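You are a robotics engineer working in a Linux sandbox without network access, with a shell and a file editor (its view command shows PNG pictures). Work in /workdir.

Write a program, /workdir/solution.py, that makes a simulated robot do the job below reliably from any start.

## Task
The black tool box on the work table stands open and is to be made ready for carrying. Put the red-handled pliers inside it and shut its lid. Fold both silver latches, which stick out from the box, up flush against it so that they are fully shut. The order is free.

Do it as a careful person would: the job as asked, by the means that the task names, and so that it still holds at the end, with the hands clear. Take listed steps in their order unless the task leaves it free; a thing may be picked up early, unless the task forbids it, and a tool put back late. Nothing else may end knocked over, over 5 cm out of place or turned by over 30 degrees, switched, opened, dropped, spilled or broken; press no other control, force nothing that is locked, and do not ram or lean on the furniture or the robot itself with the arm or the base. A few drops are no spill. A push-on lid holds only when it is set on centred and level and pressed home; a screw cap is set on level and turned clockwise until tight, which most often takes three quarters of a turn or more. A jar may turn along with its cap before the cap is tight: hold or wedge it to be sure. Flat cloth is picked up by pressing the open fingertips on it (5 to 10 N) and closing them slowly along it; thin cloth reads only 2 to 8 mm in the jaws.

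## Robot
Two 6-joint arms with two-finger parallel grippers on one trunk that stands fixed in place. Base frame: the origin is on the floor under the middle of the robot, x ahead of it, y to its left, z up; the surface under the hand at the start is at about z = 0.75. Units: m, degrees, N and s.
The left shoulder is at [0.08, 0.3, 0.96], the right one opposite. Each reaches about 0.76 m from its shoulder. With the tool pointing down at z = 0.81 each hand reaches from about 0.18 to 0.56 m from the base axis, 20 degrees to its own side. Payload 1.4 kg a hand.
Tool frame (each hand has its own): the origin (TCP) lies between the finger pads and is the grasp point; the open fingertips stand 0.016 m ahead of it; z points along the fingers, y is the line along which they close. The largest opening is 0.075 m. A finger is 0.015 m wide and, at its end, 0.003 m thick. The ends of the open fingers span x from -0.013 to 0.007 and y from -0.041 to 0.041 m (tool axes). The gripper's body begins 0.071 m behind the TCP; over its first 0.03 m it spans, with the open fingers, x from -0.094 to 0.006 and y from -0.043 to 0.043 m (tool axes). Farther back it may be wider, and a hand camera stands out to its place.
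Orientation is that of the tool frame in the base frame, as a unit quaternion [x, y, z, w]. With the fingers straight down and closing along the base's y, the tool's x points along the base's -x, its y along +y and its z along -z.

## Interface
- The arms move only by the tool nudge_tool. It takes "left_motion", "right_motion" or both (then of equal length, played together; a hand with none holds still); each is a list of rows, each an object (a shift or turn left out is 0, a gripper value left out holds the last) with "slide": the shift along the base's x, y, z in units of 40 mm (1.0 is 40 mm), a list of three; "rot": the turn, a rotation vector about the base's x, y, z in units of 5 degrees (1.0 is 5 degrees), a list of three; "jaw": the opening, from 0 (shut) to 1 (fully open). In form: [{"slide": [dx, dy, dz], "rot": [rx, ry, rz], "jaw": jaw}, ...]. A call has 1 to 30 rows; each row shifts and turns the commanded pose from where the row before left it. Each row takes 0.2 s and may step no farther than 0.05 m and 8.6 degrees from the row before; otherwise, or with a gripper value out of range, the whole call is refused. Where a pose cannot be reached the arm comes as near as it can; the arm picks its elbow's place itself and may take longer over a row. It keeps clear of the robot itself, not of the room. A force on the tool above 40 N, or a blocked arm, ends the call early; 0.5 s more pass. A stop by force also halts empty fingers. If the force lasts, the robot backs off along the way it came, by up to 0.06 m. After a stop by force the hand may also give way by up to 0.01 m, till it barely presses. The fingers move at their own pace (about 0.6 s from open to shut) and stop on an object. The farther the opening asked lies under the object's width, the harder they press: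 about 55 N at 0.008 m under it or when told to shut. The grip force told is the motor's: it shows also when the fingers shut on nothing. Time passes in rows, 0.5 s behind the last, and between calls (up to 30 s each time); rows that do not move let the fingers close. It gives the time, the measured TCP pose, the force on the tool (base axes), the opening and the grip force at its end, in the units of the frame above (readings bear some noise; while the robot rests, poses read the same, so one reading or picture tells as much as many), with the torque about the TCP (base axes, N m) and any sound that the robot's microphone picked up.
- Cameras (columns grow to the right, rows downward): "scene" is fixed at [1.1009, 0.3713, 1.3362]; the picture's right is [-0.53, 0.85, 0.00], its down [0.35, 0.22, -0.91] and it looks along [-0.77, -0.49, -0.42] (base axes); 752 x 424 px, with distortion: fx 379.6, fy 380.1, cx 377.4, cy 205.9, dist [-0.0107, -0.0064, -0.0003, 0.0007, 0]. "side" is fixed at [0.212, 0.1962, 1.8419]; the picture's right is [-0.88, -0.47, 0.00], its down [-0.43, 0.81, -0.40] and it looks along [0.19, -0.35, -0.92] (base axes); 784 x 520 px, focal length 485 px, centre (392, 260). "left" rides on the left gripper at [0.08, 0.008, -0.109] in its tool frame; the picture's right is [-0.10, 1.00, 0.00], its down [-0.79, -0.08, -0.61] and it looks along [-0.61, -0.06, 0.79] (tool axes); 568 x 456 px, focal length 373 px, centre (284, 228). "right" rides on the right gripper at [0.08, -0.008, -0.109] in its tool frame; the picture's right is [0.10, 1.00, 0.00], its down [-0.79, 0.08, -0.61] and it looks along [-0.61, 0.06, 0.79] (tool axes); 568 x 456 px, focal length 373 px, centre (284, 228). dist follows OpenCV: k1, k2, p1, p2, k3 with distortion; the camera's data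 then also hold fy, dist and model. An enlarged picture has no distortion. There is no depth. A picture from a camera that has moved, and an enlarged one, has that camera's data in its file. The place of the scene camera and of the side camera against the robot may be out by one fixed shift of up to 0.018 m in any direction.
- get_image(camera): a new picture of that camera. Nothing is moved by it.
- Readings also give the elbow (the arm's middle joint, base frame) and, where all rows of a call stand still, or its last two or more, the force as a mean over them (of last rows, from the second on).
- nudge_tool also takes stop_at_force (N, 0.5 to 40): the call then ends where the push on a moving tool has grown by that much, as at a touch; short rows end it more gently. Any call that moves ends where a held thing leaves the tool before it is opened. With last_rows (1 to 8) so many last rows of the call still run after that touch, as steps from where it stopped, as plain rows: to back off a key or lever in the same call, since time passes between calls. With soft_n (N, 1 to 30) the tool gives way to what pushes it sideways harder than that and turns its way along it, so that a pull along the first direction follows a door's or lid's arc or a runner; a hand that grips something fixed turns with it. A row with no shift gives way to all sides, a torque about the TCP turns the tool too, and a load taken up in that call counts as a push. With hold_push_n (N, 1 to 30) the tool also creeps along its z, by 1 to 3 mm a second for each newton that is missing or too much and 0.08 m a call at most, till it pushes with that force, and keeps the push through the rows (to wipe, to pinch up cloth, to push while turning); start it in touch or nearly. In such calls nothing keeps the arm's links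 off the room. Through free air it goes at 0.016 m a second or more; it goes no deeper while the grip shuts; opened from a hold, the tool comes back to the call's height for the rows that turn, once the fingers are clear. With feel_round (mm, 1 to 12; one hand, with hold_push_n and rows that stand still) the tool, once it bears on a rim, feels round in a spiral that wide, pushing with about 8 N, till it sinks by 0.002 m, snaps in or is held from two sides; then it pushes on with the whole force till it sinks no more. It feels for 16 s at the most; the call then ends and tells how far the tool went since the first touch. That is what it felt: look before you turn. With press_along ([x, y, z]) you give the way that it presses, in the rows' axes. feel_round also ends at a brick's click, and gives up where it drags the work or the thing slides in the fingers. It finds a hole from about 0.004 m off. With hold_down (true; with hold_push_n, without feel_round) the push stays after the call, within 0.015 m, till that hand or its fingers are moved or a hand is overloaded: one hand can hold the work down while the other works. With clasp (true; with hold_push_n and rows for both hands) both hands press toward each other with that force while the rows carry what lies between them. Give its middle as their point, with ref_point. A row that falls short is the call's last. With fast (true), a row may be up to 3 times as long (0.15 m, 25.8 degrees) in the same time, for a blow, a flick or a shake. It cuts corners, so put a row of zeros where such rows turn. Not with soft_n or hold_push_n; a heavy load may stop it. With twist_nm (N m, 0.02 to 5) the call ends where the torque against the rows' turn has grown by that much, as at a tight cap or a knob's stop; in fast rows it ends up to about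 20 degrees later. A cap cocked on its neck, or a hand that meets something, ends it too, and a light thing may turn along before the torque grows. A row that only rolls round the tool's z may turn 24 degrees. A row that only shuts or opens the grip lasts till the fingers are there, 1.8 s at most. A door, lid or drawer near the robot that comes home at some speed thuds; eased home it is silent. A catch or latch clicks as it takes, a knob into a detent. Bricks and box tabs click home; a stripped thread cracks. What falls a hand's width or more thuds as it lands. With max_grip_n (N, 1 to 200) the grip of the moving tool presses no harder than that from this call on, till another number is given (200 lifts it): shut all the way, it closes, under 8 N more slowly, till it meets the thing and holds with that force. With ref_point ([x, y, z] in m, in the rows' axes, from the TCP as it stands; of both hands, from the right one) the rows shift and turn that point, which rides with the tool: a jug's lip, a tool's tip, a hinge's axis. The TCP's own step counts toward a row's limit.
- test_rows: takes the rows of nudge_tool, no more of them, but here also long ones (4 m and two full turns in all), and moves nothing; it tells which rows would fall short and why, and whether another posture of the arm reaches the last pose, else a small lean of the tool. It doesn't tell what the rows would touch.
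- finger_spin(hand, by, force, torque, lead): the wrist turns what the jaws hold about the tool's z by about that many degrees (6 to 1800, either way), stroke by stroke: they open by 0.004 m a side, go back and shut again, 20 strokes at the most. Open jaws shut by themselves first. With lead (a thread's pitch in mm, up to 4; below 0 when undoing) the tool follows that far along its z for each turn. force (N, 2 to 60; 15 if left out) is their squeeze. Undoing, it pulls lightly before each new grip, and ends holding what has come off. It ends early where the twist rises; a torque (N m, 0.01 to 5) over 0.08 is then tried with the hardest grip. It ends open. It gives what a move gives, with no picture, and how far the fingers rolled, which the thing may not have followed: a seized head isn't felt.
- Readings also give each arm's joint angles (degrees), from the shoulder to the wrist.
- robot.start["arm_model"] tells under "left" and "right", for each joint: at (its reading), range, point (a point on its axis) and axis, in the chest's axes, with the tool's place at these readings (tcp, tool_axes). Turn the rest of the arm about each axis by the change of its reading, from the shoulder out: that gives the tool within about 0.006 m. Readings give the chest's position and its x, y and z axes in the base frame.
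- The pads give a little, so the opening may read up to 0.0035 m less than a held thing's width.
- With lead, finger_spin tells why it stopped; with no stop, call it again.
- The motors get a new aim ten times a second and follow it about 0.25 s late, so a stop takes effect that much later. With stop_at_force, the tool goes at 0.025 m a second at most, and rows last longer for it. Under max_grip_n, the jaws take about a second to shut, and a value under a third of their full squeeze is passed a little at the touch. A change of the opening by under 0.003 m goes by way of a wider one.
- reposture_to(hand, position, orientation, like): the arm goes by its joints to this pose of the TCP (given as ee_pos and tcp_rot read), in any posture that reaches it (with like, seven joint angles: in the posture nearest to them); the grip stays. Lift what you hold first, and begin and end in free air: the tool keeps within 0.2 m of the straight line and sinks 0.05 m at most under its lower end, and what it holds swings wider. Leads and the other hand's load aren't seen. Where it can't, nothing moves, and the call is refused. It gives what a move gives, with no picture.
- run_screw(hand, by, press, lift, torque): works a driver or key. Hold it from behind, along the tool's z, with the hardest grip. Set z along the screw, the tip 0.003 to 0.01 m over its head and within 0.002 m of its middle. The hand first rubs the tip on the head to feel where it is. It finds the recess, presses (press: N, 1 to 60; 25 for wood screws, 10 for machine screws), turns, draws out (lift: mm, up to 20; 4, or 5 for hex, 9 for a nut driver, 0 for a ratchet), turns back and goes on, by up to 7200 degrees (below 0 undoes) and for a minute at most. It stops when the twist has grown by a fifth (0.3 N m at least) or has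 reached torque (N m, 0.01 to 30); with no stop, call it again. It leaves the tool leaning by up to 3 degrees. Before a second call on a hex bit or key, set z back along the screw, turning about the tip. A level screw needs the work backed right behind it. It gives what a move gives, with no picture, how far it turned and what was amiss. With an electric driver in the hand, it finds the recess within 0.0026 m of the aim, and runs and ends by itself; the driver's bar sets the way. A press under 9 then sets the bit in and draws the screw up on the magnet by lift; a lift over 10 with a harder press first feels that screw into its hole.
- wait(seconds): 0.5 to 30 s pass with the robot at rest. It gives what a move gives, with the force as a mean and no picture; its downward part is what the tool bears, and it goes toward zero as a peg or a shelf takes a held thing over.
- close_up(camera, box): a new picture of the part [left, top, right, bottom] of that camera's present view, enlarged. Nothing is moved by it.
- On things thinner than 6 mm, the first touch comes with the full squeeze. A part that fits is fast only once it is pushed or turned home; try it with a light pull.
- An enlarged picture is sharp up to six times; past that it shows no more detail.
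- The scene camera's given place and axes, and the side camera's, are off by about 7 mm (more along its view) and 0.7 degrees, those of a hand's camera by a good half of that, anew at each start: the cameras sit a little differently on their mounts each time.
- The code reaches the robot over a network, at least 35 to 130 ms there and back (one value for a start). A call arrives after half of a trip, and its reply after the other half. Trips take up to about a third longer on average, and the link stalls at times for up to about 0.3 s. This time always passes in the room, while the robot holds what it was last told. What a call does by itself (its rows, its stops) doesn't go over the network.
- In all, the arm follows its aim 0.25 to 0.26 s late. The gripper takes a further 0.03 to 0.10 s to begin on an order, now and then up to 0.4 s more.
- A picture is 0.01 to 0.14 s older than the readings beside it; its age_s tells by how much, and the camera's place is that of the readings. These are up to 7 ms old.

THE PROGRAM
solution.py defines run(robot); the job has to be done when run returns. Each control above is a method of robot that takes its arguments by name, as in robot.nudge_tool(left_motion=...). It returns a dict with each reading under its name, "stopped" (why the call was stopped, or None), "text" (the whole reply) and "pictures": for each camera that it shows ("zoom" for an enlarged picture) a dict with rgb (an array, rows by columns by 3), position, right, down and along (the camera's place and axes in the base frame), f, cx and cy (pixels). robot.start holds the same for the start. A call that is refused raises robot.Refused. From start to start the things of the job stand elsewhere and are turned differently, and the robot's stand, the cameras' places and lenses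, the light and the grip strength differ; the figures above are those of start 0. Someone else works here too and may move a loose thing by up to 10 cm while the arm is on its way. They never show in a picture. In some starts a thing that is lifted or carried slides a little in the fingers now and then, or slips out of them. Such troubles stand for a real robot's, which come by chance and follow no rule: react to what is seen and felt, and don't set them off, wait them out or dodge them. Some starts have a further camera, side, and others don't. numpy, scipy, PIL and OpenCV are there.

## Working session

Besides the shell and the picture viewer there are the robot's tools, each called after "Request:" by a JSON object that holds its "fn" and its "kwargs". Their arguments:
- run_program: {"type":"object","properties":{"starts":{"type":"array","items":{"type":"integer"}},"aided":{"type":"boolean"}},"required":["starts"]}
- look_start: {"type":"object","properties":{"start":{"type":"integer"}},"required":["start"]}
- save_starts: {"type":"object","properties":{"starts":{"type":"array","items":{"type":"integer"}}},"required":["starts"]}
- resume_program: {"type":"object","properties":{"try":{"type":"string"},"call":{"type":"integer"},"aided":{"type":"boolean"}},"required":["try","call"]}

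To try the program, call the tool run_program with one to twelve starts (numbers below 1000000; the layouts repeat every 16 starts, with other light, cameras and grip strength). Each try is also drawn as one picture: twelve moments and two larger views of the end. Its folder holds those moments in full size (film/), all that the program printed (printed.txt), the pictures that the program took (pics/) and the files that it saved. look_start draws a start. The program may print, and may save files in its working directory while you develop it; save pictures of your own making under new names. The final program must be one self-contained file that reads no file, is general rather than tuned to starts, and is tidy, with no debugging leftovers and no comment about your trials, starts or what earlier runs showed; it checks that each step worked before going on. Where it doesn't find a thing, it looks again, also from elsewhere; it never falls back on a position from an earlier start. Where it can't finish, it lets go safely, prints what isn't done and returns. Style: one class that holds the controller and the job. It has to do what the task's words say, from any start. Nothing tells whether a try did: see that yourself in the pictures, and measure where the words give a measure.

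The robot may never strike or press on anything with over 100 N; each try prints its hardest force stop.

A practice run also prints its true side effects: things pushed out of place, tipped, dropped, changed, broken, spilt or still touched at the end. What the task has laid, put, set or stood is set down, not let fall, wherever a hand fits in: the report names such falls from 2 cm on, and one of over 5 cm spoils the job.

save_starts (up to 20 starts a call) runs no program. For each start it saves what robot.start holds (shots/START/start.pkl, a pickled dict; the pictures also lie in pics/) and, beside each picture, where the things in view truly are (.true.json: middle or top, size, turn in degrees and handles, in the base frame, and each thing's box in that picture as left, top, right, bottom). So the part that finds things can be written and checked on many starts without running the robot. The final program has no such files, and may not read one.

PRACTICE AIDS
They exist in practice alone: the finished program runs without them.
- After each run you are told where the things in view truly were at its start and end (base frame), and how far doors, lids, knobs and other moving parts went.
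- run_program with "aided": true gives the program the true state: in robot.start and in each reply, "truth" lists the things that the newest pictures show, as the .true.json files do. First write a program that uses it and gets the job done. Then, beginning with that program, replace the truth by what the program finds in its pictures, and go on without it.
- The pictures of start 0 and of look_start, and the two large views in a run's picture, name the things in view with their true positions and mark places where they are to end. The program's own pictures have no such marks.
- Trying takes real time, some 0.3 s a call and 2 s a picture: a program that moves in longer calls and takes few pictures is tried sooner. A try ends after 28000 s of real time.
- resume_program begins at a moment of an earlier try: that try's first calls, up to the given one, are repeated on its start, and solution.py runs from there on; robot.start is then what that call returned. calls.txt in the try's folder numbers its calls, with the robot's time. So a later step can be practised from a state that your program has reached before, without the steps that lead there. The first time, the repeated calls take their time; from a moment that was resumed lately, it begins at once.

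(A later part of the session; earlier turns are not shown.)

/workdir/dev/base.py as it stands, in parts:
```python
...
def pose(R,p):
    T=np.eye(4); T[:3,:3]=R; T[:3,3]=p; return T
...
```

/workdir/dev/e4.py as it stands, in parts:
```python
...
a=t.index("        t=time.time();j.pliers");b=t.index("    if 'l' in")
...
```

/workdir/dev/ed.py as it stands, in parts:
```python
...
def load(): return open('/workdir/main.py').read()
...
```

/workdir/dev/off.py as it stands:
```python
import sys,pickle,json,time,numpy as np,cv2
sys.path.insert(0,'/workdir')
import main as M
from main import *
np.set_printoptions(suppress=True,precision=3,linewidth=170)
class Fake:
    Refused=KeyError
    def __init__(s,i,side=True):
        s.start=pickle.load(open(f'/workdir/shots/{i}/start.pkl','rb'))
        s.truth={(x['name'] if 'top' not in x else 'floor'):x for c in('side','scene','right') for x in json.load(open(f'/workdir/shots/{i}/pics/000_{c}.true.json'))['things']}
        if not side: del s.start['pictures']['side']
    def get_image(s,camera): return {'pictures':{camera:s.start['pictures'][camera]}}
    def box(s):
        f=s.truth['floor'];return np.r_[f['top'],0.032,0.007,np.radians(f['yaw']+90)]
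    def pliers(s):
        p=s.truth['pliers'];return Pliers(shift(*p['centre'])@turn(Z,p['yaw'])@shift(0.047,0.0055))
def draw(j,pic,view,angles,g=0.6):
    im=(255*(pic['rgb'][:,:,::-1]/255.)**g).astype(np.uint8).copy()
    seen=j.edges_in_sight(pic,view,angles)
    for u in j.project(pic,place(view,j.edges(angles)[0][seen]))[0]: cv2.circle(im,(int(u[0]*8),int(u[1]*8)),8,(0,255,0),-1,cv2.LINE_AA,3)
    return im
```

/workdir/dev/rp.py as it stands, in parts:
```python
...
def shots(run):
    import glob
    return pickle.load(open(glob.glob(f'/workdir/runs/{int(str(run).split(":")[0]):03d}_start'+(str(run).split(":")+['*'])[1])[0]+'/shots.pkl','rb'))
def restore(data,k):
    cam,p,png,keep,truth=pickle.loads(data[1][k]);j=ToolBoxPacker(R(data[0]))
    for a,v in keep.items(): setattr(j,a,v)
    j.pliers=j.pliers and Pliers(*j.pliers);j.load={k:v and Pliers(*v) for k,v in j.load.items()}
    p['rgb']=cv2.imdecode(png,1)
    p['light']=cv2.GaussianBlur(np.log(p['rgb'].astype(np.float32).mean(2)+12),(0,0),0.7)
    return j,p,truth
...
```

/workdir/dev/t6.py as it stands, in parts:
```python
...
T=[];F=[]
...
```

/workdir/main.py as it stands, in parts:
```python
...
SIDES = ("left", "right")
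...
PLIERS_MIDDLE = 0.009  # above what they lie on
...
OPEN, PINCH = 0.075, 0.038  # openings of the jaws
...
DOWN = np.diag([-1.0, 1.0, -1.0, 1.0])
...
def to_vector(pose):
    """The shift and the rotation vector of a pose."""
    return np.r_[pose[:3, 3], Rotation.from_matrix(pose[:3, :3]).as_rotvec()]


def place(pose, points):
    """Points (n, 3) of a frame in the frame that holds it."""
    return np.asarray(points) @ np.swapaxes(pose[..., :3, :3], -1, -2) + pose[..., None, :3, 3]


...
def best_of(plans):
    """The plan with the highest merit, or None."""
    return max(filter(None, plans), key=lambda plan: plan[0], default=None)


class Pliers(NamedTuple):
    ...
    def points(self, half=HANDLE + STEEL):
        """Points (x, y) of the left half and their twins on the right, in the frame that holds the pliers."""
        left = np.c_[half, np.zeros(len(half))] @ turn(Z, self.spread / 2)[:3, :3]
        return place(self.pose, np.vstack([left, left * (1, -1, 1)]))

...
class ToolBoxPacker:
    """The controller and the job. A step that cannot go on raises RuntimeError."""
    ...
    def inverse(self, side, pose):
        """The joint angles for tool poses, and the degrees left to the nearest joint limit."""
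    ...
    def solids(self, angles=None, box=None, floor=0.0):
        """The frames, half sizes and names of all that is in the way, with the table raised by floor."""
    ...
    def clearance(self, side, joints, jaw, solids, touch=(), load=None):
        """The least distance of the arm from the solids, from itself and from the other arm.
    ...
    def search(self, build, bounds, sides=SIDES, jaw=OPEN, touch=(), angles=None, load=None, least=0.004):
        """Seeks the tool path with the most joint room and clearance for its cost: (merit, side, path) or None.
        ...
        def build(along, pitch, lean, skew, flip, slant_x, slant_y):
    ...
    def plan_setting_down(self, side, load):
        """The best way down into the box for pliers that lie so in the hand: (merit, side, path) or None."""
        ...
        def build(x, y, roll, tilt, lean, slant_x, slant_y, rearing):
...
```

```bash
cd /workdir && grep -n -e search -e set_down -e 'seize' -e lift_out runs/024_start220/log.txt | cut -c1-200 | sed -n 1,60p; echo; grep -h -A1 lift_out runs/0[12]*/log.txt | grep -o ' w 0\.[0-9]*' | sort | uniq -c | tr '\n' ' '; echo; grep -n -A22 "^fold_latch \[3\]" runs/024_start216/log.txt | cut -c1-330 | sed -n 14,30p;  grep -n "angle right" runs/024_start216/log.txt | cut -c1-600
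```

```text
23:    search (1.34, 'right', [[24.0, 49.0, 47.0, 41.0, -29.0, 98.0], [31.0, 75.0, 42.0, 24.0, -23.0, 103.0]])
24:    search (1.71, 'right', [[28.0, 46.0, 46.0, 49.0, -17.0, 105.0], [30.0, 75.0, 39.0, 32.0, -15.0, 106.0]])
25:    search (1.03, 'right', [[28.0, 45.0, 47.0, 46.0, -9.0, 104.0], [31.0, 73.0, 43.0, 25.0, -7.0, 106.0]])
26:    search (0.06, 'right', [[30.0, 38.0, 70.0, 11.0, -10.0, 90.0], [33.0, 63.0, 60.0, 17.0, -6.0, 89.0]])
27:    search (-0.09, 'right', [[20.0, 28.0, 96.0, -18.0, -19.0, -84.0], [40.0, 76.0, 40.0, 13.0, -0.0, -79.0]])
28:    search (4.02, 'right', [[-4.0, 42.0, 66.0, 73.0, -15.0, 86.0], [-4.0, 51.0, 82.0, 49.0, -15.0, 86.0]])
40:    search (3.98, 'right', [[-3.0, 45.0, 62.0, 74.0, -15.0, 86.0], [-3.0, 56.0, 74.0, 51.0, -15.0, 86.0]])
41:    seize ['right']
98:    search (2.21, 'right', [[12.0, 43.0, 63.0, 73.0, -0.0, 64.0], [10.0, 65.0, 53.0, 62.0, -0.0, 62.0]])
99:    search (2.21, 'right', [[18.0, 43.0, 61.0, 70.0, 8.0, 70.0], [18.0, 53.0, 74.0, 48.0, 8.0, 70.0]])
100:    search (1.37, 'right', [[12.0, 43.0, 64.0, 73.0, 2.0, -102.0], [11.0, 55.0, 72.0, 53.0, 2.0, -103.0]])
101:    search (1.08, 'right', [[15.0, 52.0, 46.0, 69.0, 17.0, 52.0], [13.0, 68.0, 46.0, 53.0, 16.0, 50.0]])
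113:    search (2.25, 'right', [[13.0, 45.0, 58.0, 74.0, -1.0, 65.0], [11.0, 59.0, 64.0, 55.0, -1.0, 63.0]])
114:    search (2.36, 'right', [[17.0, 44.0, 61.0, 74.0, 3.0, 69.0], [16.0, 55.0, 71.0, 53.0, 3.0, 69.0]])
115:    search (1.46, 'right', [[11.0, 44.0, 62.0, 74.0, 0.0, -103.0], [11.0, 52.0, 77.0, 50.0, 0.0, -103.0]])
116:    search (1.15, 'right', [[12.0, 53.0, 44.0, 72.0, 13.0, 50.0], [13.0, 66.0, 48.0, 55.0, 14.0, 50.0]])
117:    seize ['right']
166:    search (3.2, 'right', [[5.0, 43.0, 63.0, 74.0, 0.0, 47.0], [2.0, 70.0, 43.0, 67.0, 0.0, 44.0]])
178:    search (3.29, 'right', [[2.0, 42.0, 66.0, 74.0, -1.0, 44.0], [2.0, 70.0, 43.0, 68.0, -1.0, 43.0]])
179:    seize ['right']
215:    lift_out ['right']
216:      search (1.57, 'right', [[2.0, 70.0, 41.0, 71.0, -1.0, 43.0], [2.0, 30.0, 70.0, 82.0, -1.0, 43.0]])
218:  set_down ['right']
224:    search (0.81, 'right', [[33.0, 17.0, 110.0, -12.0, 2.0, 104.0], [32.0, 75.0, 41.0, 24.0, 3.0, 101.0]])
265:  search None
266:  search (2.14, 'right', [[3.0, 49.0, 45.0, 42.0, -74.0, -75.0], [3.0, 39.0, 130.0, -71.0, -74.0, -94.0]])
267:  search (2.19, 'left', [[4.0, 31.0, 44.0, 67.0, 1.0, -86.0], [22.0, 15.0, 161.0, -74.0, 35.0, -82.0]])
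268:  search (0.75, 'left', [[3.0, 36.0, 66.0, 9.0, 2.0, 2.0], [5.0, 18.0, 137.0, -74.0, 5.0, 1.0]])
291:  search (2.09, 'right', [[4.0, 49.0, 45.0, 36.0, -74.0, -67.0], [3.0, 37.0, 131.0, -67.0, -74.0, -97.0]])
333:  search (1.63, 'right', [[67.0, 29.0, 117.0, -16.0, 60.0, -53.0], [64.0, 30.0, 115.0, -19.0, 58.0, -56.0]])
362:  search (1.45, 'right', [[74.0, 60.0, 60.0, 3.0, 53.0, -61.0], [72.0, 62.0, 57.0, 3.0, 51.0, -63.0]])


174-  settle ['left']
175-    l t197.4 n1 tip [-0.19  -0.11   0.052] err [-2.  1.  3.] [ 0.2 -0.6 -0.2] trim [ 2. -1. -2.] F [-2.1, 1.4, 2.9] T [0.02, -0.05, -0.06] w 0.0   | lid -0.0 L 100.0 R 100.0 box [0.656, 0.035, 0.819] pl [0.633, 0.005, 0.767] 107.0 tilt 1
176-  l t201.4 n17 tip [-0.13  -0.109  0.11 ] err [-2.  2. -9.] [ 0.7  1.  -0.2] trim [ 2. -1. -2.] F [-1.7, 1.6, -4.0] T [0.02, -0.08, -0.03] w 0.0   | lid -0.0 L 100.0 R 42.2 box [0.656, 0.035, 0.819] pl [0.633, 0.005, 0.767] 107.0 tilt 1
177-  l t202.2 n1 tip [-0.126 -0.109  0.114] err [-1.  2. -5.] [ 0.5  0.3 -0.3] trim [ 2. -1. -2.] F [-1.4, 1.3, -0.9] T [0.0, -0.08, -0.08] w 0.0   | lid -0.0 L 100.0 R 34.0 box [0.656, 0.035, 0.819] pl [0.633, 0.005, 0.767] 107.0 tilt 1
178-  l t202.9 n1 tip [-0.122 -0.109  0.117] err [-1.  2. -2.] [ 0.3  0.1 -0.4] trim [ 2. -1. -2.] F [-4.3, 1.8, 2.8] T [0.01, -0.01, -0.05] w 0.0   | lid -0.0 L 100.0 R 27.7 box [0.656, 0.035, 0.819] pl [0.633, 0.005, 0.767] 107.0 tilt 1
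179-  l t203.7 n1 tip [-0.117 -0.109  0.121] err [-1.  2.  1.] [ 0.2 -0.2 -0.5] trim [ 2. -1. -2.] F [-4.7, 2.5, 3.1] T [0.05, 0.03, -0.1] w 0.0   | lid -0.0 L 100.0 R 20.2 box [0.656, 0.035, 0.819] pl [0.633, 0.005, 0.767] 107.0 tilt 1
180-  l t204.5 n1 tip [-0.112 -0.109  0.122] err [-1.  1.  3.] [ 0.  -0.7 -0.4] trim [ 2. -1. -2.] F [-5.0, 2.3, 2.2] T [-0.01, -0.07, -0.08] w 0.0   | lid -0.0 L 100.0 R 14.0 box [0.656, 0.035, 0.819] pl [0.633, 0.005, 0.767] 107.0 tilt 1
181-  l t205.2 n1 tip [-0.107 -0.109  0.124] err [-0.  0.  4.] [-0.  -1.  -0.5] trim [ 2. -1. -2.] F [-2.2, 1.0, 1.0] T [-0.02, -0.07, -0.08] w 0.0  ['heard: click'] | lid -0.0 L 100.0 R 0.1 box [0.656, 0.035, 0.819] pl [0.633, 0.005, 0.767] 107.0 tilt 1
182-  l t207.0 n6 tip [-0.175 -0.108  0.157] err [ 4. -1. -1.] [-0.2 -0.   0.1] trim [ 2. -1. -2.] F [4.1, -0.9, -3.9] T [-0.08, -0.07, 0.06] w 0.0   | lid -0.0 L 100.0 R 0.1 box [0.656, 0.035, 0.819] pl [0.633, 0.005, 0.767] 107.0 tilt 1
183-  check_part ['left', 3]
--
193:fold_latch [3]
194-  search (1.52, 'left', [[-11.0, 7.0, 148.0, -39.0, 29.0, -75.0], [-13.0, 11.0, 144.0, -39.0, 27.0, -76.0]])
195-  aim_at_box ['left']
196-    sight_box ['left']
197-      travel ['left']
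198-        l t221.3 n15 tip [-0.269 -0.162  0.177] err [ 1. -1. -1.] [0.5 0.1 0.2] trim [0. 0. 0.] F [1.4, -3.0, -2.7] T [0.04, -0.02, 0.05] w 0.0   | lid -0.0 L 100.0 R 0.1 box [0.656, 0.035, 0.819] pl [0.633, 0.005, 0.767] 107.0 tilt 1
192:    angle right latch 12.5 [23, 25, 29, 33, 33, 33, 29, 22, 12, 3, -5, -24, -28, -29, -29, -29, -33, -34, -35, -38, -36, -37, -40, -43, -31, -26, -17, -29, -39, -33, -43, -53, -60, -60, -65, -71, -72, -74, -71, -70, -74]
224:    angle right latch 0.0 [85, 71, 54, 48, 36, 27, 12, -1, -10, -24, -29, -39, -42, -49, -50, -56, -56, -57, -52, -53, -53, -44, -25, -13, -23, -29, -37, -48, -51, -55, -56, -58, -68, -67, -67, -69, -72, -75, -76, -77, -78]
```

```bash
cd /workdir && sed -n 576,900p main.py
```

```text
    # ------------------------------------------------------------------ pictures

    @staticmethod
    def given_pose(picture):
        pose = shift(*picture["position"])
        axes = np.transpose([picture["right"], picture["down"], picture["along"]])
        pose[:3, :3] = Rotation.from_matrix(axes).as_matrix()
        return pose

    def take_picture(self, camera):
        picture = dict(self.robot.get_image(camera=camera)["pictures"][camera])
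        picture.update(name=camera, given=self.given_pose(picture))
        if camera in SIDES:
            picture["joints"] = self.read_joints(camera)
        picture["light"] = cv2.GaussianBlur(np.log(picture["rgb"].astype(np.float32).mean(2) + 12), (0, 0), 0.7)
        return picture

    def camera_pose(self, picture, state=None):
        """The camera's true pose."""
        state, name = self.state if state is None else state, picture["name"]
        pose = picture["given"] @ to_pose(state[self.ROWS[name]])
        if name in SIDES:
            joints = picture["joints"]
            pose = self.forward(name, joints + state[self.ROWS[name + " arm"]]) @ inv(self.forward(name, joints)) @ pose
        return pose

    @staticmethod
    def project(picture, points):
        """The pixels (column, row) of points in the camera's frame, and which of them lie in the picture."""
        depth = np.maximum(points[..., Z], 1e-3)
        x, y = np.clip(points[..., X] / depth, -1.6, 1.6), np.clip(points[..., Y] / depth, -1.6, 1.6)
        if "dist" in picture:
            k1, k2, p1, p2, k3 = picture["dist"]
            r = x * x + y * y
            gain = 1 + r * (k1 + r * (k2 + r * k3))
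            x, y = x * gain + 2 * p1 * x * y + p2 * (r + 2 * x * x), y * gain + p1 * (r + 2 * y * y) + 2 * p2 * x * y
        u, v = picture["f"] * x + picture["cx"] - 0.5, picture.get("fy", picture["f"]) * y + picture["cy"] - 0.5
        height, width = picture["rgb"].shape[:2]
        return np.stack([u, v], -1), (depth > 0.03) & (u > 3) & (u < width - 4) & (v > 3) & (v < height - 4)

    @staticmethod
    def unblocked(points, eye, solids=((), (), ()), balls=None):
        """Which points (n, 3) can be seen from the eye, past the solids and the balls."""
        free = np.ones(len(points), bool)
        for frame, half, name in zip(*solids):
            if name == "table":
                continue
            start = (points - frame[:3, 3]) @ frame[:3, :3]
            way = (eye - frame[:3, 3]) @ frame[:3, :3] - start + 1e-12
            a, b = (0.0003 - half - start) / way, (half - 0.0003 - start) / way
            enter, leave = np.minimum(a, b).max(1), np.maximum(a, b).min(1)
            free &= (leave < np.maximum(enter, 0.004 / norm(way, axis=1))) | (enter > 1)
        if balls is not None:
            centres, radii = balls[0] - eye, balls[1] + 0.004
            far = norm(centres, axis=1) > radii + 0.02
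            centres, radii = centres[far], radii[far]
            distance = norm(points - eye, axis=1)[:, None]
            along = np.clip((points - eye) @ centres.T / distance, 0, distance)
            nearest = (centres**2).sum(1) - 2 * along * ((points - eye) @ centres.T / distance) + along**2
            free &= (nearest > radii**2).all(1)
        return free

    def robot_balls(self):
        centres, radii = zip(*(self.arm_balls(side) for side in SIDES))
        return np.vstack(centres), np.concatenate(radii)

    def viewpoint(self, side, points, groups, near=None, from_above=False):
        """A tool pose from which the hand's camera sees most of the points, from many of their groups.

        It is sought around the joint angles near, else all over the space in front of the arm.
        """
        if near is None:
            inward = -1 if side == "left" else 1
            joints = np.radians(self.rng.uniform((-45, -25, 45, 20, -35, -70), (45, 45, 125, 85, 35, 70), (1500, 6)))
            joints[:, 0] += np.radians(15) * inward
            effort = 0.03 * norm(joints - self.joints(side), axis=1)
        else:
            joints = near + np.radians(self.rng.normal(size=(1500, 6)) * self.rng.uniform(3, 25, (1500, 1)))
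            effort = 0.35 * norm(joints - near, axis=1)
        lens, mount = self.lenses[side], self.lens_mounts[side]
        cameras = self.forward(side, joints) @ mount
        fingers = FINGER_BALLS + (0, self.jaw[side] / 2, 0, 0)
        hand = np.vstack([fingers, fingers * (1, -1, 1, 1), HAND_BALLS])
        hand = place(inv(mount), hand[:, :3]), hand[:, 3]
        local = place(inv(cameras), points)
        framed = self.project(lens, local * (1.1, 1.1, 1))[1] & (norm(local, axis=-1) < 0.65)
        if from_above:
            rays = cameras[:, :3, 3] - points.mean(0)
            effort += 0.8 * (1 - rays[:, Z] / norm(rays, axis=1)) + 0.5 * norm(rays, axis=1)
        promise = framed.mean(1) * (self.joint_room(side, joints) > 6)
        order = np.argsort(effort - promise)[:400]
        order = order[promise[order] > 0]
        order = order[self.clearance(side, joints[order], OPEN, self.solids(floor=CLUTTER), load=self.load[side]) > 0.04]
        solids, merits = self.solids(), []
        for i in order[:120]:
            seen = framed[i] & self.unblocked(points, cameras[i, :3, 3], solids)
            seen &= self.unblocked(local[i], np.zeros(3), balls=hand)
            merits.append(np.sqrt(np.bincount(groups, seen)).sum())
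        if not merits or max(merits) == 0:
            raise RuntimeError(f"{side} hand: no place to look from")
        return self.forward(side, joints[order[np.argmax(np.array(merits) / max(merits) - effort[order[:120]])]])

    # ------------------------------------------------------------------ finding the box

    @staticmethod
    def edge_maps(picture, reach):
        """For each of 12 directions, how surely a straight edge runs that way within reach pixels."""
        if ("edges", reach) not in picture:
            down, right = np.gradient(cv2.GaussianBlur(picture["light"], (0, 0), 0.8))
            maps = []
            for angle in np.arange(12) * np.pi / 12:
                cos, sin = np.cos(angle), np.sin(angle)
                a, b = np.meshgrid(np.arange(-7, 8), np.arange(-7, 8))
                line = np.exp(-((a * cos + b * sin) / 6) ** 2 - ((b * cos - a * sin) / 0.8) ** 2).astype(np.float32)
                across = abs(cv2.filter2D(np.float32(down * cos - right * sin), -1, line / line.sum()))
                along = cv2.filter2D(np.float32(abs(right * cos + down * sin)), -1, line / line.sum())
                edge = np.clip(across / 0.02, 0, 1) * np.clip(1.5 - 3 * along / (across + 1e-4), 0, 1)
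                edge = cv2.dilate(edge, np.ones((reach, reach), np.uint8))
                maps.append(cv2.GaussianBlur(edge, (0, 0), 0.4 * reach + 0.4))
            picture["edges", reach] = np.array(maps)
        return picture["edges", reach]

    def edge_support(self, picture, views, points, steps, reach):
        """How well edges of the picture follow the model's, for poses of the box in the camera's frame."""
        maps = self.edge_maps(picture, reach)
        pixels, framed = self.project(picture, place(views, points))
        way = self.project(picture, place(views, points + steps))[0] - pixels
        direction = np.rint(np.arctan2(way[..., 1], way[..., 0]) * 12 / np.pi).astype(int) % 12
        u, v = np.moveaxis(np.rint(pixels * framed[..., None]).astype(int), -1, 0)
        weight = np.minimum(norm(way, axis=-1), 8) * framed
        return ((maps[direction, v, u] - 0.3) * weight).sum(-1)

    def edges_in_sight(self, picture, view, angles):
        """Which edge points the camera should see, with the box at that pose in its frame."""
        camera, points = self.camera_pose(picture), self.edges(angles)[0]
        solids = self.solids(angles, camera @ view)
        framed = self.project(picture, place(view, points))[1]
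        return framed & self.unblocked(place(camera @ view, points), camera[:3, 3], solids, self.robot_balls())

    def fit_box(self, picture, view, angles):
        """Fits the box's pose in the camera's frame and its parts' angles to the nearest edges."""
        along = np.arange(-4.0, 5.0)
        damping = np.diag([4e4] * 3 + [1e3] * 3 + [1e2 if 0 < angles[LID] < WIDE_OPEN[LID] else 1e12] + [1e2] * 2)
        for radius in (6, 5, 4, 3, 2, 2):
            seen = self.edges_in_sight(picture, view, angles)
            points, steps = (values[seen] for values in self.edges(angles))
            pixels = self.project(picture, place(view, points))[0]
            tangent = self.project(picture, place(view, points + steps))[0] - pixels
            length = norm(tangent, axis=1) + 1e-9
            tangent /= length[:, None]
            normal = tangent[:, ::-1] * (1, -1)
            across = np.arange(-radius - 1, radius + 1.1, 0.5)
            probes = (pixels[:, None, None] + across[:, None, None] * normal[:, None, None]
                      + along[:, None] * tangent[:, None, None])
            profile = map_coordinates(picture["light"], [probes[..., 1], probes[..., 0]], order=1, mode="nearest").mean(2)
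            slope = abs(profile[:, 2:] - profile[:, :-2])
            peak = slope[:, 1:-1] * (slope[:, 1:-1] >= np.maximum(slope[:, 2:], slope[:, :-2]))
            strength, across = np.clip(peak / 0.07, 0, 1) * (peak > 0.018), across[2:-2]
            nearest = np.argmax(strength * np.exp(-(across / radius) ** 2), 1)
            targets = pixels + across[nearest, None] * normal
            strength, length = strength[np.arange(len(nearest)), nearest], np.minimum(length, 8)

            def misfit(change):
                moved = self.edges(angles + np.r_[0, np.degrees(change[6:])])[0][seen]
                return ((self.project(picture, place(view @ to_pose(change[:6]), moved))[0] - targets) * normal).sum(1)

            change = np.zeros(9)
            error = misfit(change)
            slopes = np.transpose([misfit(step) - error for step in 1e-5 * np.eye(9)]) / 1e-5
            for _ in range(3):
                weight = strength * length / 8 / (1 + ((error + slopes @ change) / (0.3 * radius + 0.3)) ** 2)
                information = slopes.T @ (slopes * weight[:, None])
                change = -np.linalg.solve(information + damping, slopes.T @ (weight * error))
            view = view @ to_pose(change[:6])
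            angles = np.clip(angles + np.r_[0, np.degrees(change[6:])], 0, WIDE_OPEN)
        fitting = (abs(error + slopes @ change) < 1.2) * np.minimum(2 * strength, 1) * length
        fitted, expected = (np.bincount(self.edge_part[seen], values, 4) for values in (fitting, length))
        return {"view": view, "angles": angles, "information": information[:6, :6], "fitted": fitted,
                "expected": expected, "support": fitted.sum() - 0.4 * expected.sum()}

    def guesses_nearby(self, picture):
        """The likeliest poses of the box in the camera's frame, within the estimate's uncertainty."""
        view, slopes = self.predict(picture, self.state)
        spread = slopes @ self.covariance @ slopes.T + np.diag([0.002] * 3 + [0.003] * 3) ** 2
        seen = self.edges_in_sight(picture, view, self.angles)
        points, steps = (values[seen] for values in self.edges(self.angles))
        changes = np.zeros((1, 6))
        for scale, reach, kept in ((1.3, 9, 30), (0.5, 7, 12), (0.2, 3, 3)):
            scatter = scale * self.rng.multivariate_normal(np.zeros(6), spread, 2400)
            changes = np.vstack([changes, scatter + np.resize(changes, scatter.shape)])
            changes = changes[np.argsort(-self.edge_support(picture, view @ to_pose(changes), points, steps, reach))[:kept]]
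        return [view, *(view @ to_pose(changes))]

    def guesses_anywhere(self, picture, angles):
        """The likeliest poses of the box in the camera's frame, from all over the table."""
        x, y, yaw = (v[:, 0] for v in grid(np.arange(0.3, 0.82, 0.016), np.arange(-0.55, 0.55, 0.016), np.arange(-110, 111, 5)))
        views = inv(self.camera_pose(picture)) @ shift(x, y, self.state[0, Z]) @ turn(Z, yaw)
        middles = np.array([(a, b, 0.02) for a in (-0.05, 0.05) for b in (-0.15, -0.05, 0.05, 0.15)])
        middles = np.vstack([middles, place(self.part_pose(LID, angles[LID]), middles + (0, 0, RIM + 0.01))])
        pixels, framed = self.project(picture, place(views, middles))
        u, v = np.moveaxis(np.rint(pixels * framed[..., None]).astype(int), -1, 0)
        dark = picture["light"] < np.log(110)
        plausible = np.flatnonzero(((dark[v, u] & framed).sum(1) >= 0.75 * framed.sum(1)) & (framed.mean(1) > 0.4))
        points, steps = self.edges(angles)
        support = np.zeros(len(plausible))
        for first in range(0, len(plausible), 3000):
            batch = plausible[first:first + 3000]
            support[first:first + 3000] = self.edge_support(picture, views[batch], points[::7], steps[::7], 9)
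        chosen = []
        for i in plausible[np.argsort(-support)[:1500]]:
            if len(chosen) < 40 and all(np.hypot(x[i] - x[j], y[i] - y[j]) > 0.03 or abs(yaw[i] - yaw[j]) > 8 for j in chosen):
                chosen.append(i)
        guesses = []
        for view in views[chosen]:
            seen = self.edges_in_sight(picture, view, angles)
            for scale, reach in ((1.0, 7), (0.4, 3)):
                near = view @ to_pose(scale * self.rng.normal(size=(300, 6)) * (0.01, 0.01, 0.008, 0.025, 0.025, 0.04))
                support = self.edge_support(picture, near, points[seen][::2], steps[seen][::2], reach)
                view = near[np.argmax(support)]
            guesses.append((support.max(), view))
        return [view for _, view in sorted(guesses, key=lambda guess: -guess[0])[:5]]

    def predict(self, picture, state):
        """The box's pose in the camera's frame, and how it changes with the state."""
        def view(values):
            return inv(self.camera_pose(picture, values)) @ self.box_from(values[0])

        expected = view(state)
        changes = 1e-5 * np.eye(state.size).reshape(-1, *state.shape)
        return expected, np.transpose([to_vector(inv(expected) @ view(state + change)) for change in changes]) / 1e-5

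    def loosen(self, row, spread):
        """Adds uncertainty to six values of the state."""
        index = 6 * self.ROWS[row] + np.arange(6)
        self.covariance[index, index] += np.square(spread)

    def box_may_have_slid(self, distance):
        self.loosen("box", (distance, distance, 0, 0, 0, 5 * distance))

    def fuse(self, picture, fit):
        """Takes a fit into the estimate, by an iterated Kalman step."""
        noise = inv(fit["information"] / 6 + np.eye(6)) + np.diag([0.001] * 3 + [0.002] * 3) ** 2
        state = self.state
        for _ in range(3):
            view, slopes = self.predict(picture, state)
            surprise = to_vector(inv(view) @ fit["view"]) + slopes @ (state - self.state).ravel()
            spread = slopes @ self.covariance @ slopes.T + noise
            if surprise @ np.linalg.solve(spread, surprise) > 30:
                self.box_may_have_slid(0.05)
                spread = slopes @ self.covariance @ slopes.T + noise
            gain = self.covariance @ slopes.T @ inv(spread)
            state = self.state + (gain @ surprise).reshape(state.shape)
        self.state, self.covariance = state, self.covariance - gain @ spread @ gain.T

    def observe(self, picture, anywhere=False):
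        """Fits the box to a picture and, if it fits well, brings the estimate up to date."""
        name = picture["name"]
        if name in SIDES:
            moved = norm(picture["joints"] - self.last_look[name])
            self.loosen(name + " arm", np.radians(np.full(6, 0.1 + 0.2 * np.sqrt(moved))))
            self.last_look[name] = picture["joints"]
        if anywhere:
            lids = {self.angles[LID], 0.0, WIDE_OPEN[LID]} if self.box_found else {self.angles[LID]}
            guesses = [(view, angles) for angles in self.lid_stages(list(lids)) for view in self.guesses_anywhere(picture, angles)]
        else:
            guesses = [(view, self.angles) for view in self.guesses_nearby(picture)]
        fit = max((self.fit_box(picture, *guess) for guess in guesses), key=lambda fit: fit["support"], default=None)
        if not fit or fit["expected"].sum() < 500 or fit["fitted"].sum() < (0.72 if anywhere else 0.6) * fit["expected"].sum():
            return None
        if anywhere:
            box = self.camera_pose(picture) @ fit["view"]
            self.state[0, [0, 1, 5]] = box[X, 3], box[Y, 3], np.arctan2(box[Y, X], box[X, X])
            self.box_may_have_slid(0.1)
        self.fuse(picture, fit)
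        self.box_found = True
        if anywhere or fit["fitted"][LID] > max(150, 0.6 * fit["expected"][LID]):
            self.angles[LID] = round(fit["angles"][LID], 1)
        return fit

    def measure_angle(self, part, pictures):
        """The angle at which the lid or a latch fits the pictures best, and the support for each angle."""
        candidates = np.arange(0, WIDE_OPEN[part] + 1, 2.5)
        support = np.zeros(len(candidates))
        for picture in pictures:
            view = inv(self.camera_pose(picture)) @ self.box
            for i, angle in enumerate(candidates):
                angles = np.where(np.arange(4) == part, angle, self.angles)
                seen = self.edges_in_sight(picture, view, angles) & (self.edge_part == part)
                points, steps = (values[seen] for values in self.edges(angles))
                support[i] += self.edge_support(picture, view, points, steps, 5 if part == LID else 3)
        return candidates[np.argmax(support)], support

    def find_box(self, lid_moved=False):
        """Looks for the box with the fixed cameras, and with the hands' if these do not show it."""
        pictures = [self.take_picture(camera) for camera in self.fixed_cameras]
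        if lid_moved:
            self.angles[LID] = self.measure_angle(LID, pictures)[0]
        if self.box_found and any([self.observe(picture) for picture in pictures]):
            return
        for picture in pictures:
            if self.observe(picture, anywhere=True):
                for further in pictures:
                    if further is not picture:
                        self.observe(further)
                return
        for heading in (0, -25, 25):
            for side in self.free_hands:
                inward = (heading - 30) * (1 if side == "left" else -1)
                self.travel(side, shift(*self.shoulder[side]) @ turn(Z, inward) @ shift(0.24, 0, 0.13) @ leaning(0, 25))
                found = self.observe(self.take_picture(side), anywhere=True)
                self.park(side)
                if found:
                    return
        raise RuntimeError("the tool box was not found")

    def sight_box(self, side, before=None):
        """Looks at the box with a hand's camera, if possible from a posture like that of the pose before."""
        for attempt in range(4):
            near = self.inverse(side, before)[0] if before is not None and attempt < 2 else None
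            self.travel(side, self.viewpoint(side, place(self.box, self.edges(self.angles)[0]), self.edge_number, near))
            picture = self.take_picture(side)
            if self.observe(picture):
                return picture
            self.box_may_have_slid(0.005)
            self.find_box()
```

```bash
cd /workdir && cat > dev/t25.py <<'EOF'
import re,glob,sys
for f in sorted(glob.glob('/workdir/runs/'+(sys.argv[1] if len(sys.argv)>1 else '0[12]?')+'_*/log.txt')):
    L=open(f).read().split('\n')
    for i,l in enumerate(L):
        if l.strip().startswith('set_down'):
            blk=[]
            for m in L[i+1:]:
                if not m.startswith('    '): break
                blk.append(m)
            s=next((m.strip()[7:] for m in blk if m.strip().startswith('search')),'')
            k=next((j for j,m in enumerate(blk) if 'let_go' in m),None)
            if k is None: continue
            rows=[m for m in blk[k:] if ' tip ' in m and 'tilt' in m]
            if len(rows)<3: continue
            def pl(m):
                g=re.search(r'pl \[([^\]]*)\] (\S+) tilt (\S+)',m); return float(g.group(1).split(',')[2]),g.group(3)
            try: a,b=pl(rows[-3]),pl(rows[-1])
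            except Exception: continue
            st=int(re.search(r'start(\d+)',f).group(1))
            print(f[14:26].strip('/l'),st%16,f'fall {1000*(a[0]-b[0]):.0f} tilt {a[1]}',re.search(r' w (\S+)',rows[-3]).group(1),re.sub(r'\.0\b','',s))
EOF
python dev/t25.py; python - <<'EOF'
import pickle
st,sh=pickle.load(open('/workdir/runs/024_start216/shots.pkl','rb'))
r=pickle.loads(sh[-1])[3]['reading']
print(r.keys()); print(r['text'][:900])
EOF
grep -h -o "heard: [a-z, ]*" runs/0[12]*/log.txt | sort | uniq -c
```

```text
010_start0 0 fall 19 tilt 13 0.0505 (1.91, 'right', [[32, 28, 67, 49, 5, -39], [27, 68, 43, 58, 1, -43]])
010_start2 2 fall 14 tilt 26 0.052 (2.28, 'left', [[-32, 47, 42, 58, -12, 100], [-30, 62, 64, 24, -11, 101]])
011_start1 1 fall 7 tilt 23 0.0495 (2.18, 'right', [[40, 36, 59, 42, 9, -33], [33, 68, 50, 29, 4, -38]])
011_start4 4 fall 9 tilt 33 0.0497 (2.13, 'left', [[-35, 40, 61, 33, -9, 103], [-35, 73, 42, 32, -7, 101]])
011_start6 6 fall 11 tilt 43 0.0482 (1.1, 'right', [[28, 43, 61, 23, -7, 106], [30, 77, 42, 15, -5, 106]])
011_start7 7 fall 1 tilt 4 0.0506 (2.33, 'left', [[-45, 47, 45, 70, -31, 94], [-41, 67, 54, 58, -25, 95]])
012_start12 12 fall 16 tilt 37 0.0502 (1.18, 'right', [[26, 29, 90, 4, -11, 108], [32, 78, 37, 28, -5, 109]])
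012_start3 3 fall 8 tilt 25 0.0497 (2.04, 'right', [[27, 19, 83, 38, 16, -32], [30, 70, 42, 46, 17, -30]])
012_start5 5 fall 11 tilt 22 0.0508 (0.62, 'right', [[34, 17, 102, 7, 3, -102], [35, 67, 49, 42, 3, -101]])
012_start8 8 fall 6 tilt 37 0.0511 (1.94, 'right', [[31, 46, 85, -47, 0, -45], [30, 74, 44, 10, -2, -45]])
013_start102 6 fall 11 tilt 40 0.0498 (0.73, 'right', [[28, 47, 63, 12, -25, 101], [29, 77, 44, 18, -22, 100]])
013_start104 8 fall 10 tilt 37 0.0486 (1.71, 'right', [[26, 48, 44, 33, -2, -49], [31, 76, 41, 11, 2, -46]])
013_start106 10 fall 1 tilt 5 0.0507 (2.31, 'right', [[32, 43, 51, 36, -6, -15], [31, 67, 49, 28, -6, -15]])
013_start107 11 fall 7 tilt 25 0.0489 (0.86, 'right', [[28, 9, 98, 40, -8, 102], [32, 50, 87, 16, -6, 105]])
013_start109 13 fall 12 tilt 21 0.0513 (2.28, 'left', [[-33, 46, 43, 64, -19, 100], [-32, 71, 47, 39, -18, 101]])
014_start102 6 fall 11 tilt 38 0.0495 (1.51, 'right', [[27, 53, 51, 17, -8, 107], [31, 79, 36, 24, -4, 107]])
014_start105 9 fall 10 tilt 41 0.0508 (1.96, 'right', [[42, 55, 56, -11, 25, -37], [36, 75, 46, 6, 18, -37]])
015_start102 6 fall 8 tilt 31 0.0517 (1.12, 'right', [[28, 47, 65, 6, -19, 106], [28, 77, 38, 32, -16, 101]])
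015_start108 12 fall 16 tilt 40 0.048 (0.55, 'right', [[15, 45, 62, 18, -25, 79], [33, 73, 42, 30, -8, 86]])
015_start110 14 fall 5 tilt 15 0.0505 (1.37, 'right', [[20, 27, 85, 20, -11, 104], [22, 64, 56, 43, -8, 104]])
015_start111 15 fall 4 tilt 13 0.05 (2.3, 'right', [[29, 36, 68, 20, -2, -24], [29, 69, 47, 27, -2, -24]])
019_start208 0 fall 15 tilt 26 0.048 (2.25, 'left', [[-38, 45, 51, 36, -18, -68], [-36, 68, 49, 28, -17, -68]])
019_start209 1 fall 6 tilt 20 0.0485 (2.14, 'right', [[33, 37, 62, 31, 0, -42], [33, 70, 42, 38, -0, -42]])
019_start211 3 fall 10 tilt 34 0.0487 (2.06, 'right', [[33, 35, 70, 25, 28, -35], [32, 68, 50, 36, 25, -34]])
019_start212 4 fall 10 tilt 20 0.0504 (0.95, 'right', [[21, 38, 60, 47, -6, 105], [24, 69, 47, 43, -3, 106]])
019_start213 5 fall 8 tilt 29 0.0493 (0.97, 'right', [[23, 29, 81, 24, -13, 102], [28, 74, 41, 36, -8, 105]])
019_start214 6 fall 8 tilt 31 0.0509 (1.28, 'right', [[27, 51, 39, 54, -18, 101], [28, 77, 38, 33, -17, 101]])
019_start215 7 fall 7 tilt 26 0.0505 (0.71, 'right', [[42, 24, 87, 11, 18, -46], [41, 67, 44, 48, 15, -45]])
020_start210 2 fall 5 tilt 24 0.0514 (2.26, 'right', [[37, 45, 53, 25, 3, -33], [36, 72, 45, 22, 2, -34]])
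020_start216 8 fall 7 tilt 41 0.0512 (1.54, 'right', [[31, 49, 51, 15, 11, -37], [32, 77, 39, 12, 12, -36]])
020_start217 9 fall 9 tilt 33 0.0493 (1.96, 'right', [[44, 41, 68, 4, 14, -35], [33, 75, 42, 13, 3, -39]])
020_start218 10 fall 0 tilt 2 0.0488 (2.38, 'right', [[35, 43, 45, 50, -11, -21], [32, 71, 42, 37, -12, -24]])
020_start219 11 fall 3 tilt 15 0.0484 (0.68, 'right', [[33, 43, 56, 31, -3, 101], [31, 50, 81, 32, -2, 98]])
024_start208 0 fall 2 tilt 7 0.0509 (1.93, 'right', [[31, 18, 84, 39, 2, -48], [27, 68, 42, 62, -0, -51]])
024_start210 2 fall 8 tilt 26 0.0494 (2.19, 'left', [[-31, 40, 51, 62, -8, 101], [-30, 66, 55, 32, -8, 102]])
024_start216 8 fall 17 tilt 36 0.0497 (-0.31, 'right', [[24, 36, 70, 22, -7, 100], [22, 59, 69, 16, -7, 97]])
024_start220 12 fall 23 tilt 43 0.0511 (0.81, 'right', [[33, 17, 110, -12, 2, 104], [32, 75, 41, 24, 3, 101]])
024_start221 13 fall 12 tilt 22 0.0502 (0.86, 'right', [[26, 35, 65, 37, -7, 104], [28, 71, 41, 44, -5, 105]])
024_start222 14 fall 5 tilt 17 0.0498 (1.39, 'right', [[16, 28, 71, 54, -10, 100], [20, 54, 75, 32, -7, 104]])
024_start223 15 fall 1 tilt 6 0.0522 (2.35, 'right', [[31, 44, 46, 44, 3, -7], [28, 70, 43, 33, 1, -10]])
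dict_keys(['stopped', 'text', 'time_s', 'left_ee_pos', 'left_tcp_rot', 'left_force', 'left_ft_torque', 'left_grip_width', 'left_gripper_force', 'left_joint angles', 'left_elbow', 'right_ee_pos', 'right_tcp_rot', 'right_force', 'right_ft_torque', 'right_grip_width', 'right_gripper_force', 'right_joint angles', 'right_elbow', "left joints allow a turn about the tool's z of", 'chest position', 'chest axes', 'truth'])
time_s: 270.2
left_ee_pos: [0.318, 0.031, 0.9916]
left_tcp_rot: [0.044, 0.948, -0.113, 0.296]
left_force: [3.3, -4.6, 3.7]
left_ft_torque: [-0.06, 0.07, 0.0]
left_grip_width: 0.0
left_gripper_force: 43.6
left_joint angles: [48.6, -1.5, 0.0, 108.2, 39.0, 104.7, 38.7]
left_elbow: [0.0691, 0.2901, 1.2238]
right_ee_pos: [0.2805, -0.4603, 1.0115]
right_tcp_rot: [0.256, 0.958, -0.071, 0.109]
right_force: [0.3, -0.1, -1.2]
right_ft_torque: [0.02, -0.05, -0.05]
right_grip_width: 0.0746
right_gripper_force: 0.2
right_joint angles: [-33.1, -3.4, 0.0, 100.1, 68.8, 93.8, -3.7]
right_elbow: [0.064, -0.3021, 1.224]
left joints allow a turn about the tool's z of: [160.0, -80.0]
chest position: [-0.0002, -0.0001, 0.96]
chest axes: [[1.0, 0.0, 0.0], [0.0, 1.0, 0.0], [0.0, 0.0, 1.0]]
     76 heard: click
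     32 heard: thud
```

```bash
cd /workdir && cat dev/rp.py; grep -n -A8 "set_down" runs/024_start220/log.txt | grep picture; grep -n -A8 "set_down" runs/024_start216/log.txt | grep picture;  grep -n -B40 "seize" runs/024_start216/log.txt | grep search | cut -c1-150
```

```text
import sys,pickle,time,numpy as np,cv2
sys.path.insert(0,'/workdir')
from main import *
from off import draw
class R:
    Refused=KeyError
    def __init__(s,start): s.start=start
def shots(run):
    import glob
    return pickle.load(open(glob.glob(f'/workdir/runs/{int(str(run).split(":")[0]):03d}_start'+(str(run).split(":")+['*'])[1])[0]+'/shots.pkl','rb'))
def restore(data,k):
    cam,p,png,keep,truth=pickle.loads(data[1][k]);j=ToolBoxPacker(R(data[0]))
    for a,v in keep.items(): setattr(j,a,v)
    j.pliers=j.pliers and Pliers(*j.pliers);j.load={k:v and Pliers(*v) for k,v in j.load.items()}
    p['rgb']=cv2.imdecode(png,1)
    p['light']=cv2.GaussianBlur(np.log(p['rgb'].astype(np.float32).mean(2)+12),(0,0),0.7)
    return j,p,truth
def montage(ims,cols,out):
    H=max(i.shape[0] for i in ims);W=max(i.shape[1] for i in ims);o=[]
    for i in ims:
        c=np.zeros((H,W,3),np.uint8);c[:i.shape[0],:i.shape[1]]=i;o.append(c)
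    while len(o)%cols:o.append(o[0]*0)
    cv2.imwrite(out,np.vstack([np.hstack(o[k:k+cols]) for k in range(0,len(o),cols)]),[cv2.IMWRITE_JPEG_QUALITY,88])
if __name__=='__main__':
    d=shots(sys.argv[1]);ims=[]
    for k in map(int,sys.argv[3:]):
        j,p,t=restore(d,k)
        im=draw(j,p,inv(j.camera_pose(p))@j.box,j.angles) if j.box_found else p['rgb'][:,:,::-1].copy()
        if 'b' in sys.argv[2]:
            P=np.array([(0.17,y,z) for y in np.arange(-.44,.44,.01) for z in(0.8,0.87)])
            u,ok=j.project(p,place(inv(j.camera_pose(p)),P))
            for a in u[ok]: cv2.circle(im,(int(a[0]),int(a[1])),1,(255,0,255),-1)
        cv2.putText(im,f"#{k} {p['name']}",(4,16),0,0.5,(0,255,255),1);ims.append(im)
    montage(ims,int(sys.argv[2][0]),'/workdir/v/a.jpg')
220-      picture #20 side
221-      picture #21 scene
80-      picture #8 side
81-      picture #9 scene
23-    search (1.23, 'left', [[-41.0, 37.0, 71.0, 22.0, -32.0, 98.0], [-37.0, 78.0, 42.0, 18.0, -27.0, 99.0]])
24-    search (1.72, 'left', [[-39.0, 42.0, 68.0, 11.0, -12.0, 103.0], [-35.0, 75.0, 40.0, 24.0, -7.0, 102.0]])
25-    search (1.64, 'left', [[-34.0, 39.0, 97.0, -40.0, 3.0, 105.0], [-33.0, 75.0, 41.0, 24.0, 5.0, 99.0]])
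26-    search (1.95, 'left', [[-30.0, 29.0, 89.0, -1.0, 11.0, 102.0], [-32.0, 74.0, 41.0, 26.0, 11.0, 98.0]])
27-    search (1.61, 'left', [[-33.0, 38.0, 70.0, 13.0, 17.0, 94.0], [-29.0, 73.0, 42.0, 27.0, 21.0, 95.0]])
28-    search (0.74, 'right', [[14.0, 20.0, 109.0, -15.0, -24.0, 108.0], [22.0, 70.0, 55.0, 14.0, -15.0, 109.0]])
29-    search (1.19, 'right', [[20.0, 37.0, 69.0, 26.0, -14.0, 104.0], [21.0, 67.0, 54.0, 31.0, -11.0, 103.0]])
30-    search (1.11, 'right', [[19.0, 37.0, 53.0, 63.0, -5.0, 101.0], [23.0, 70.0, 43.0, 39.0, -4.0, 104.0]])
31-    search (-0.06, 'right', [[28.0, 27.0, 77.0, 25.0, 1.0, -61.0], [30.0, 73.0, 41.0, 23.0, 2.0, -59.0]])
32-    search (1.27, 'right', [[31.0, 43.0, 68.0, -3.0, 14.0, -57.0], [32.0, 73.0, 48.0, 10.0, 13.0, -56.0]])
33-    search (3.11, 'left', [[-55.0, 55.0, 42.0, 61.0, 17.0, 44.0], [-54.0, 69.0, 43.0, 45.0, 17.0, 44.0]])
34-    search (3.6, 'right', [[24.0, 22.0, 95.0, 63.0, 0.0, -55.0], [24.0, 34.0, 109.0, 37.0, 0.0, -55.0]])
46-    search (3.59, 'right', [[24.0, 27.0, 89.0, 65.0, 1.0, -49.0], [24.0, 39.0, 102.0, 40.0, 1.0, -49.0]])
```

```bash
cd /workdir/dev && export OMP_NUM_THREADS=1 OPENBLAS_NUM_THREADS=1 && cat > t26.py <<'EOF'
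from rp import *
for run,k in (('24:220',21),('24:216',9),('24:221',None),('15:108',None),('19:215',None)):
    d=shots(run)
    if k is None:
        k=[i for i in range(len(d[1])) if any(pickle.loads(d[1][i])[3]['load'].values())][0]
    j,p,t=restore(d,k); side=[s for s in SIDES if j.load[s]][0]; load=j.load[side]
    out=[]
    for i in range(6):
        t0=time.process_time()
        pl=j.plan_setting_down(side,load)
        if not pl: out.append(None); continue
        z=place(inv(j.box)@pl[2][-1],load.points())[:,2].mean()-PLIERS_MIDDLE
        out.append((round(pl[0],2),round(z*1000),int(np.degrees(j.inverse(side,pl[2][-1])[0][5]))))
    print(run,side,out,round(time.process_time()-t0,1), np.degrees(to_vector(load.pose@DOWN)[3:]).round(), inv(load.pose)[:3,3].round(3))
EOF
python t26.py
```

```text
24:220 right [(np.float64(1.3), 14, 104), (np.float64(0.78), 15, 99), (np.float64(1.11), 14, 102), (np.float64(0.83), 15, 97), (np.float64(1.29), 13, 102), (np.float64(1.49), 14, 102)] 2.2 [ -3.   1. 180.] [-0.053  0.     0.007]
24:216 right [(np.float64(-0.74), 22, 106), (np.float64(0.83), 16, 104), (np.float64(0.18), 18, 108), (np.float64(-0.36), 22, -51), (np.float64(-0.41), 24, -58), (np.float64(-1.36), 27, -40)] 2.3 [   2.   -0. -180.] [-0.043 -0.     0.007]
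24:221 right [(np.float64(0.11), 19, -45), (np.float64(0.91), 11, 103), (np.float64(0.9), 13, 104), (np.float64(1.22), 12, -50), (np.float64(0.41), 6, -55), (np.float64(0.33), 16, -34)] 2.2 [   7.    1. -179.] [-0.045 -0.     0.007]
15:108 right [(np.float64(1.13), 11, 107), (np.float64(1.1), 17, 104), (np.float64(1.52), 12, 108), (np.float64(0.57), 10, 109), (np.float64(1.41), 13, 105), (np.float64(1.54), 14, 108)] 2.2 [  23.   -1. -178.] [-0.055 -0.     0.009]
19:215 right [(np.float64(0.93), 9, -57), (np.float64(0.72), 9, 103), (np.float64(0.9), 15, -47), (np.float64(1.01), 10, -46), (np.float64(0.87), 7, 105), (np.float64(0.57), 13, 106)] 2.2 [-14.  -0. 179.] [-0.043  0.     0.009]
```

```bash
cd /workdir/dev && export OMP_NUM_THREADS=1 OPENBLAS_NUM_THREADS=1 && cat > t27.py <<'EOF'
from rp import *
import types
old=ToolBoxPacker.search
def make(G,N,K,POP,noise):
  def search(self, build, bounds, sides=SIDES, jaw=OPEN, touch=(), angles=None, load=None, least=0.004):
    low, high = np.transpose(bounds)
    plans = []
    for side in sides:
        values = self.rng.uniform(low, high, (15000, len(low)))
        best, merits = values[:0], np.zeros(0)
        for g in range(G):
            paths, cost = build(*values.T[..., None])
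            joints, room = self.inverse(side, paths)
            outward = np.degrees(joints[..., 0].mean(1)) * (1 if side == "left" else -1)
            room = np.min([room.min(1), 60 - outward, 55 - np.degrees(abs(np.diff(joints, axis=1)).max((1, 2)))], 0)
            merit = np.minimum(room, 14) / 14 - 0.3 * np.maximum(5 - room, 0) - cost[:, 0]
            if g == 0:
                kept = np.argsort(-np.minimum(room, 6), kind="stable")[:1200]
                kept = kept[room[kept] > -10]
                if not len(kept): break
            else:
                kept = np.flatnonzero(merit + 1.5 > merits[-1])[:K]
            values, paths, joints, room = values[kept], paths[kept], joints[kept], room[kept]
            gap = np.min([self.clearance(side, joints[:, k], jaw, self.solids(None if angles is None else angles[k]),
                                         touch[k] if isinstance(touch, list) else touch, load)
                          for k in range(paths.shape[1])], 0)
            merit = merit[kept] + 75 * np.minimum(gap, 0.02) - 200 * np.maximum(least + 0.002 - gap, 0)
            order = np.argsort(-merit)
            plans += [(merit[i], side, paths[i]) for i in order[(room[order] > 4) & (gap[order] > least)][:1]]
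            best, merits = np.vstack([best, values]), np.r_[merits, merit]
            order = np.argsort(-merits)[:POP]
            best, merits = best[order], merits[order]
            a, b, c = best[self.rng.integers(len(best), size=(3, N))]
            values = np.clip(a + self.rng.uniform(0,0.8,(N,1)) * (b - c) + noise * 0.75**g * (high - low) * self.rng.normal(size=a.shape), low, high)
    return best_of(plans)
  return search
V={'old':old,'a':make(12,800,250,30,0.1),'b':make(16,800,200,16,0.1),'c':make(16,800,200,40,0.08)}
for run,k in (('24:220',21),('24:216',9),('24:221',None),('19:215',None)):
    d=shots(run)
    if k is None:
        k=[i for i in range(len(d[1])) if any(pickle.loads(d[1][i])[3]['load'].values())][0]
    j,p,t=restore(d,k); side=[s for s in SIDES if j.load[s]][0]; load=j.load[side]
    for name,f in V.items():
        ToolBoxPacker.search=f
        out=[];t0=time.process_time()
        for i in range(5):
            pl=j.plan_setting_down(side,load)
            if not pl: out.append(None); continue
            z=place(inv(j.box)@pl[2][-1],load.points())[:,2].mean()-PLIERS_MIDDLE
            out.append((round(float(pl[0]),2),round(z*1000),int(np.degrees(j.inverse(side,pl[2][-1])[0][5]))))
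        print(run,name,out,round((time.process_time()-t0)/5,1),flush=True)
EOF
python t27.py
```

```text
24:220 old [(1.3, 14, 104), (0.78, 15, 99), (1.11, 14, 102), (0.83, 15, 97), (1.29, 13, 102)] 2.2
24:220 a [(1.67, 14, 102), (1.63, 14, 101), (1.61, 14, 103), (1.71, 14, 103), (1.75, 14, 103)] 3.0
24:220 b [(1.73, 14, 103), (1.83, 14, 103), (1.76, 14, 102), (1.79, 14, 103), (1.78, 14, 102)] 3.1
24:220 c [(1.67, 14, 103), (1.77, 14, 102), (1.74, 14, 102), (1.4, 13, 100), (1.72, 14, 102)] 3.2
24:216 old [(-0.74, 22, 106), (0.83, 16, 104), (0.18, 18, 108), (-0.36, 22, -51), (-0.41, 24, -58)] 2.2
24:216 a [(-0.53, 21, 101), (0.45, 18, 105), (0.85, 16, 103), (0.95, 14, 102), (0.75, 17, 103)] 2.9
24:216 b [(0.9, 15, 104), (0.53, 18, 103), (0.4, 21, 102), (1.12, 14, 103), (0.99, 16, 103)] 3.2
24:216 c [(0.49, 18, 104), (1.04, 15, 102), (0.87, 15, 106), (0.78, 17, 106), (0.9, 15, 104)] 3.2
24:221 old [(0.11, 19, -45), (0.91, 11, 103), (0.9, 13, 104), (1.22, 12, -50), (0.41, 6, -55)] 2.3
24:221 a [(1.19, 14, -51), (1.21, 15, -41), (1.13, 12, 102), (1.13, 14, -45), (0.97, 14, -44)] 3.1
24:221 b [(1.06, 8, 102), (1.14, 9, 102), (1.0, 9, 102), (1.08, 10, 102), (1.31, 14, -40)] 3.3
24:221 c [(1.26, 13, -44), (1.02, 11, 102), (1.16, 14, -57), (1.02, 9, 104), (1.05, 9, 102)] 3.2
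19:215 old [(0.93, 9, -57), (0.72, 9, 103), (0.9, 15, -47), (1.01, 10, -46), (0.87, 7, 105)] 2.4
19:215 a [(0.85, 10, 103), (1.01, 10, 103), (1.06, 14, -56), (0.97, 5, 107), (0.99, 6, 104)] 3.0
19:215 b [(1.06, 7, 104), (1.06, 6, 105), (1.16, 8, 103), (1.27, 12, -53), (1.14, 13, -48)] 3.2
19:215 c [(1.2, 11, -46), (0.98, 7, 106), (1.0, 6, 106), (1.01, 7, 105), (1.26, 12, -51)] 3.2
```

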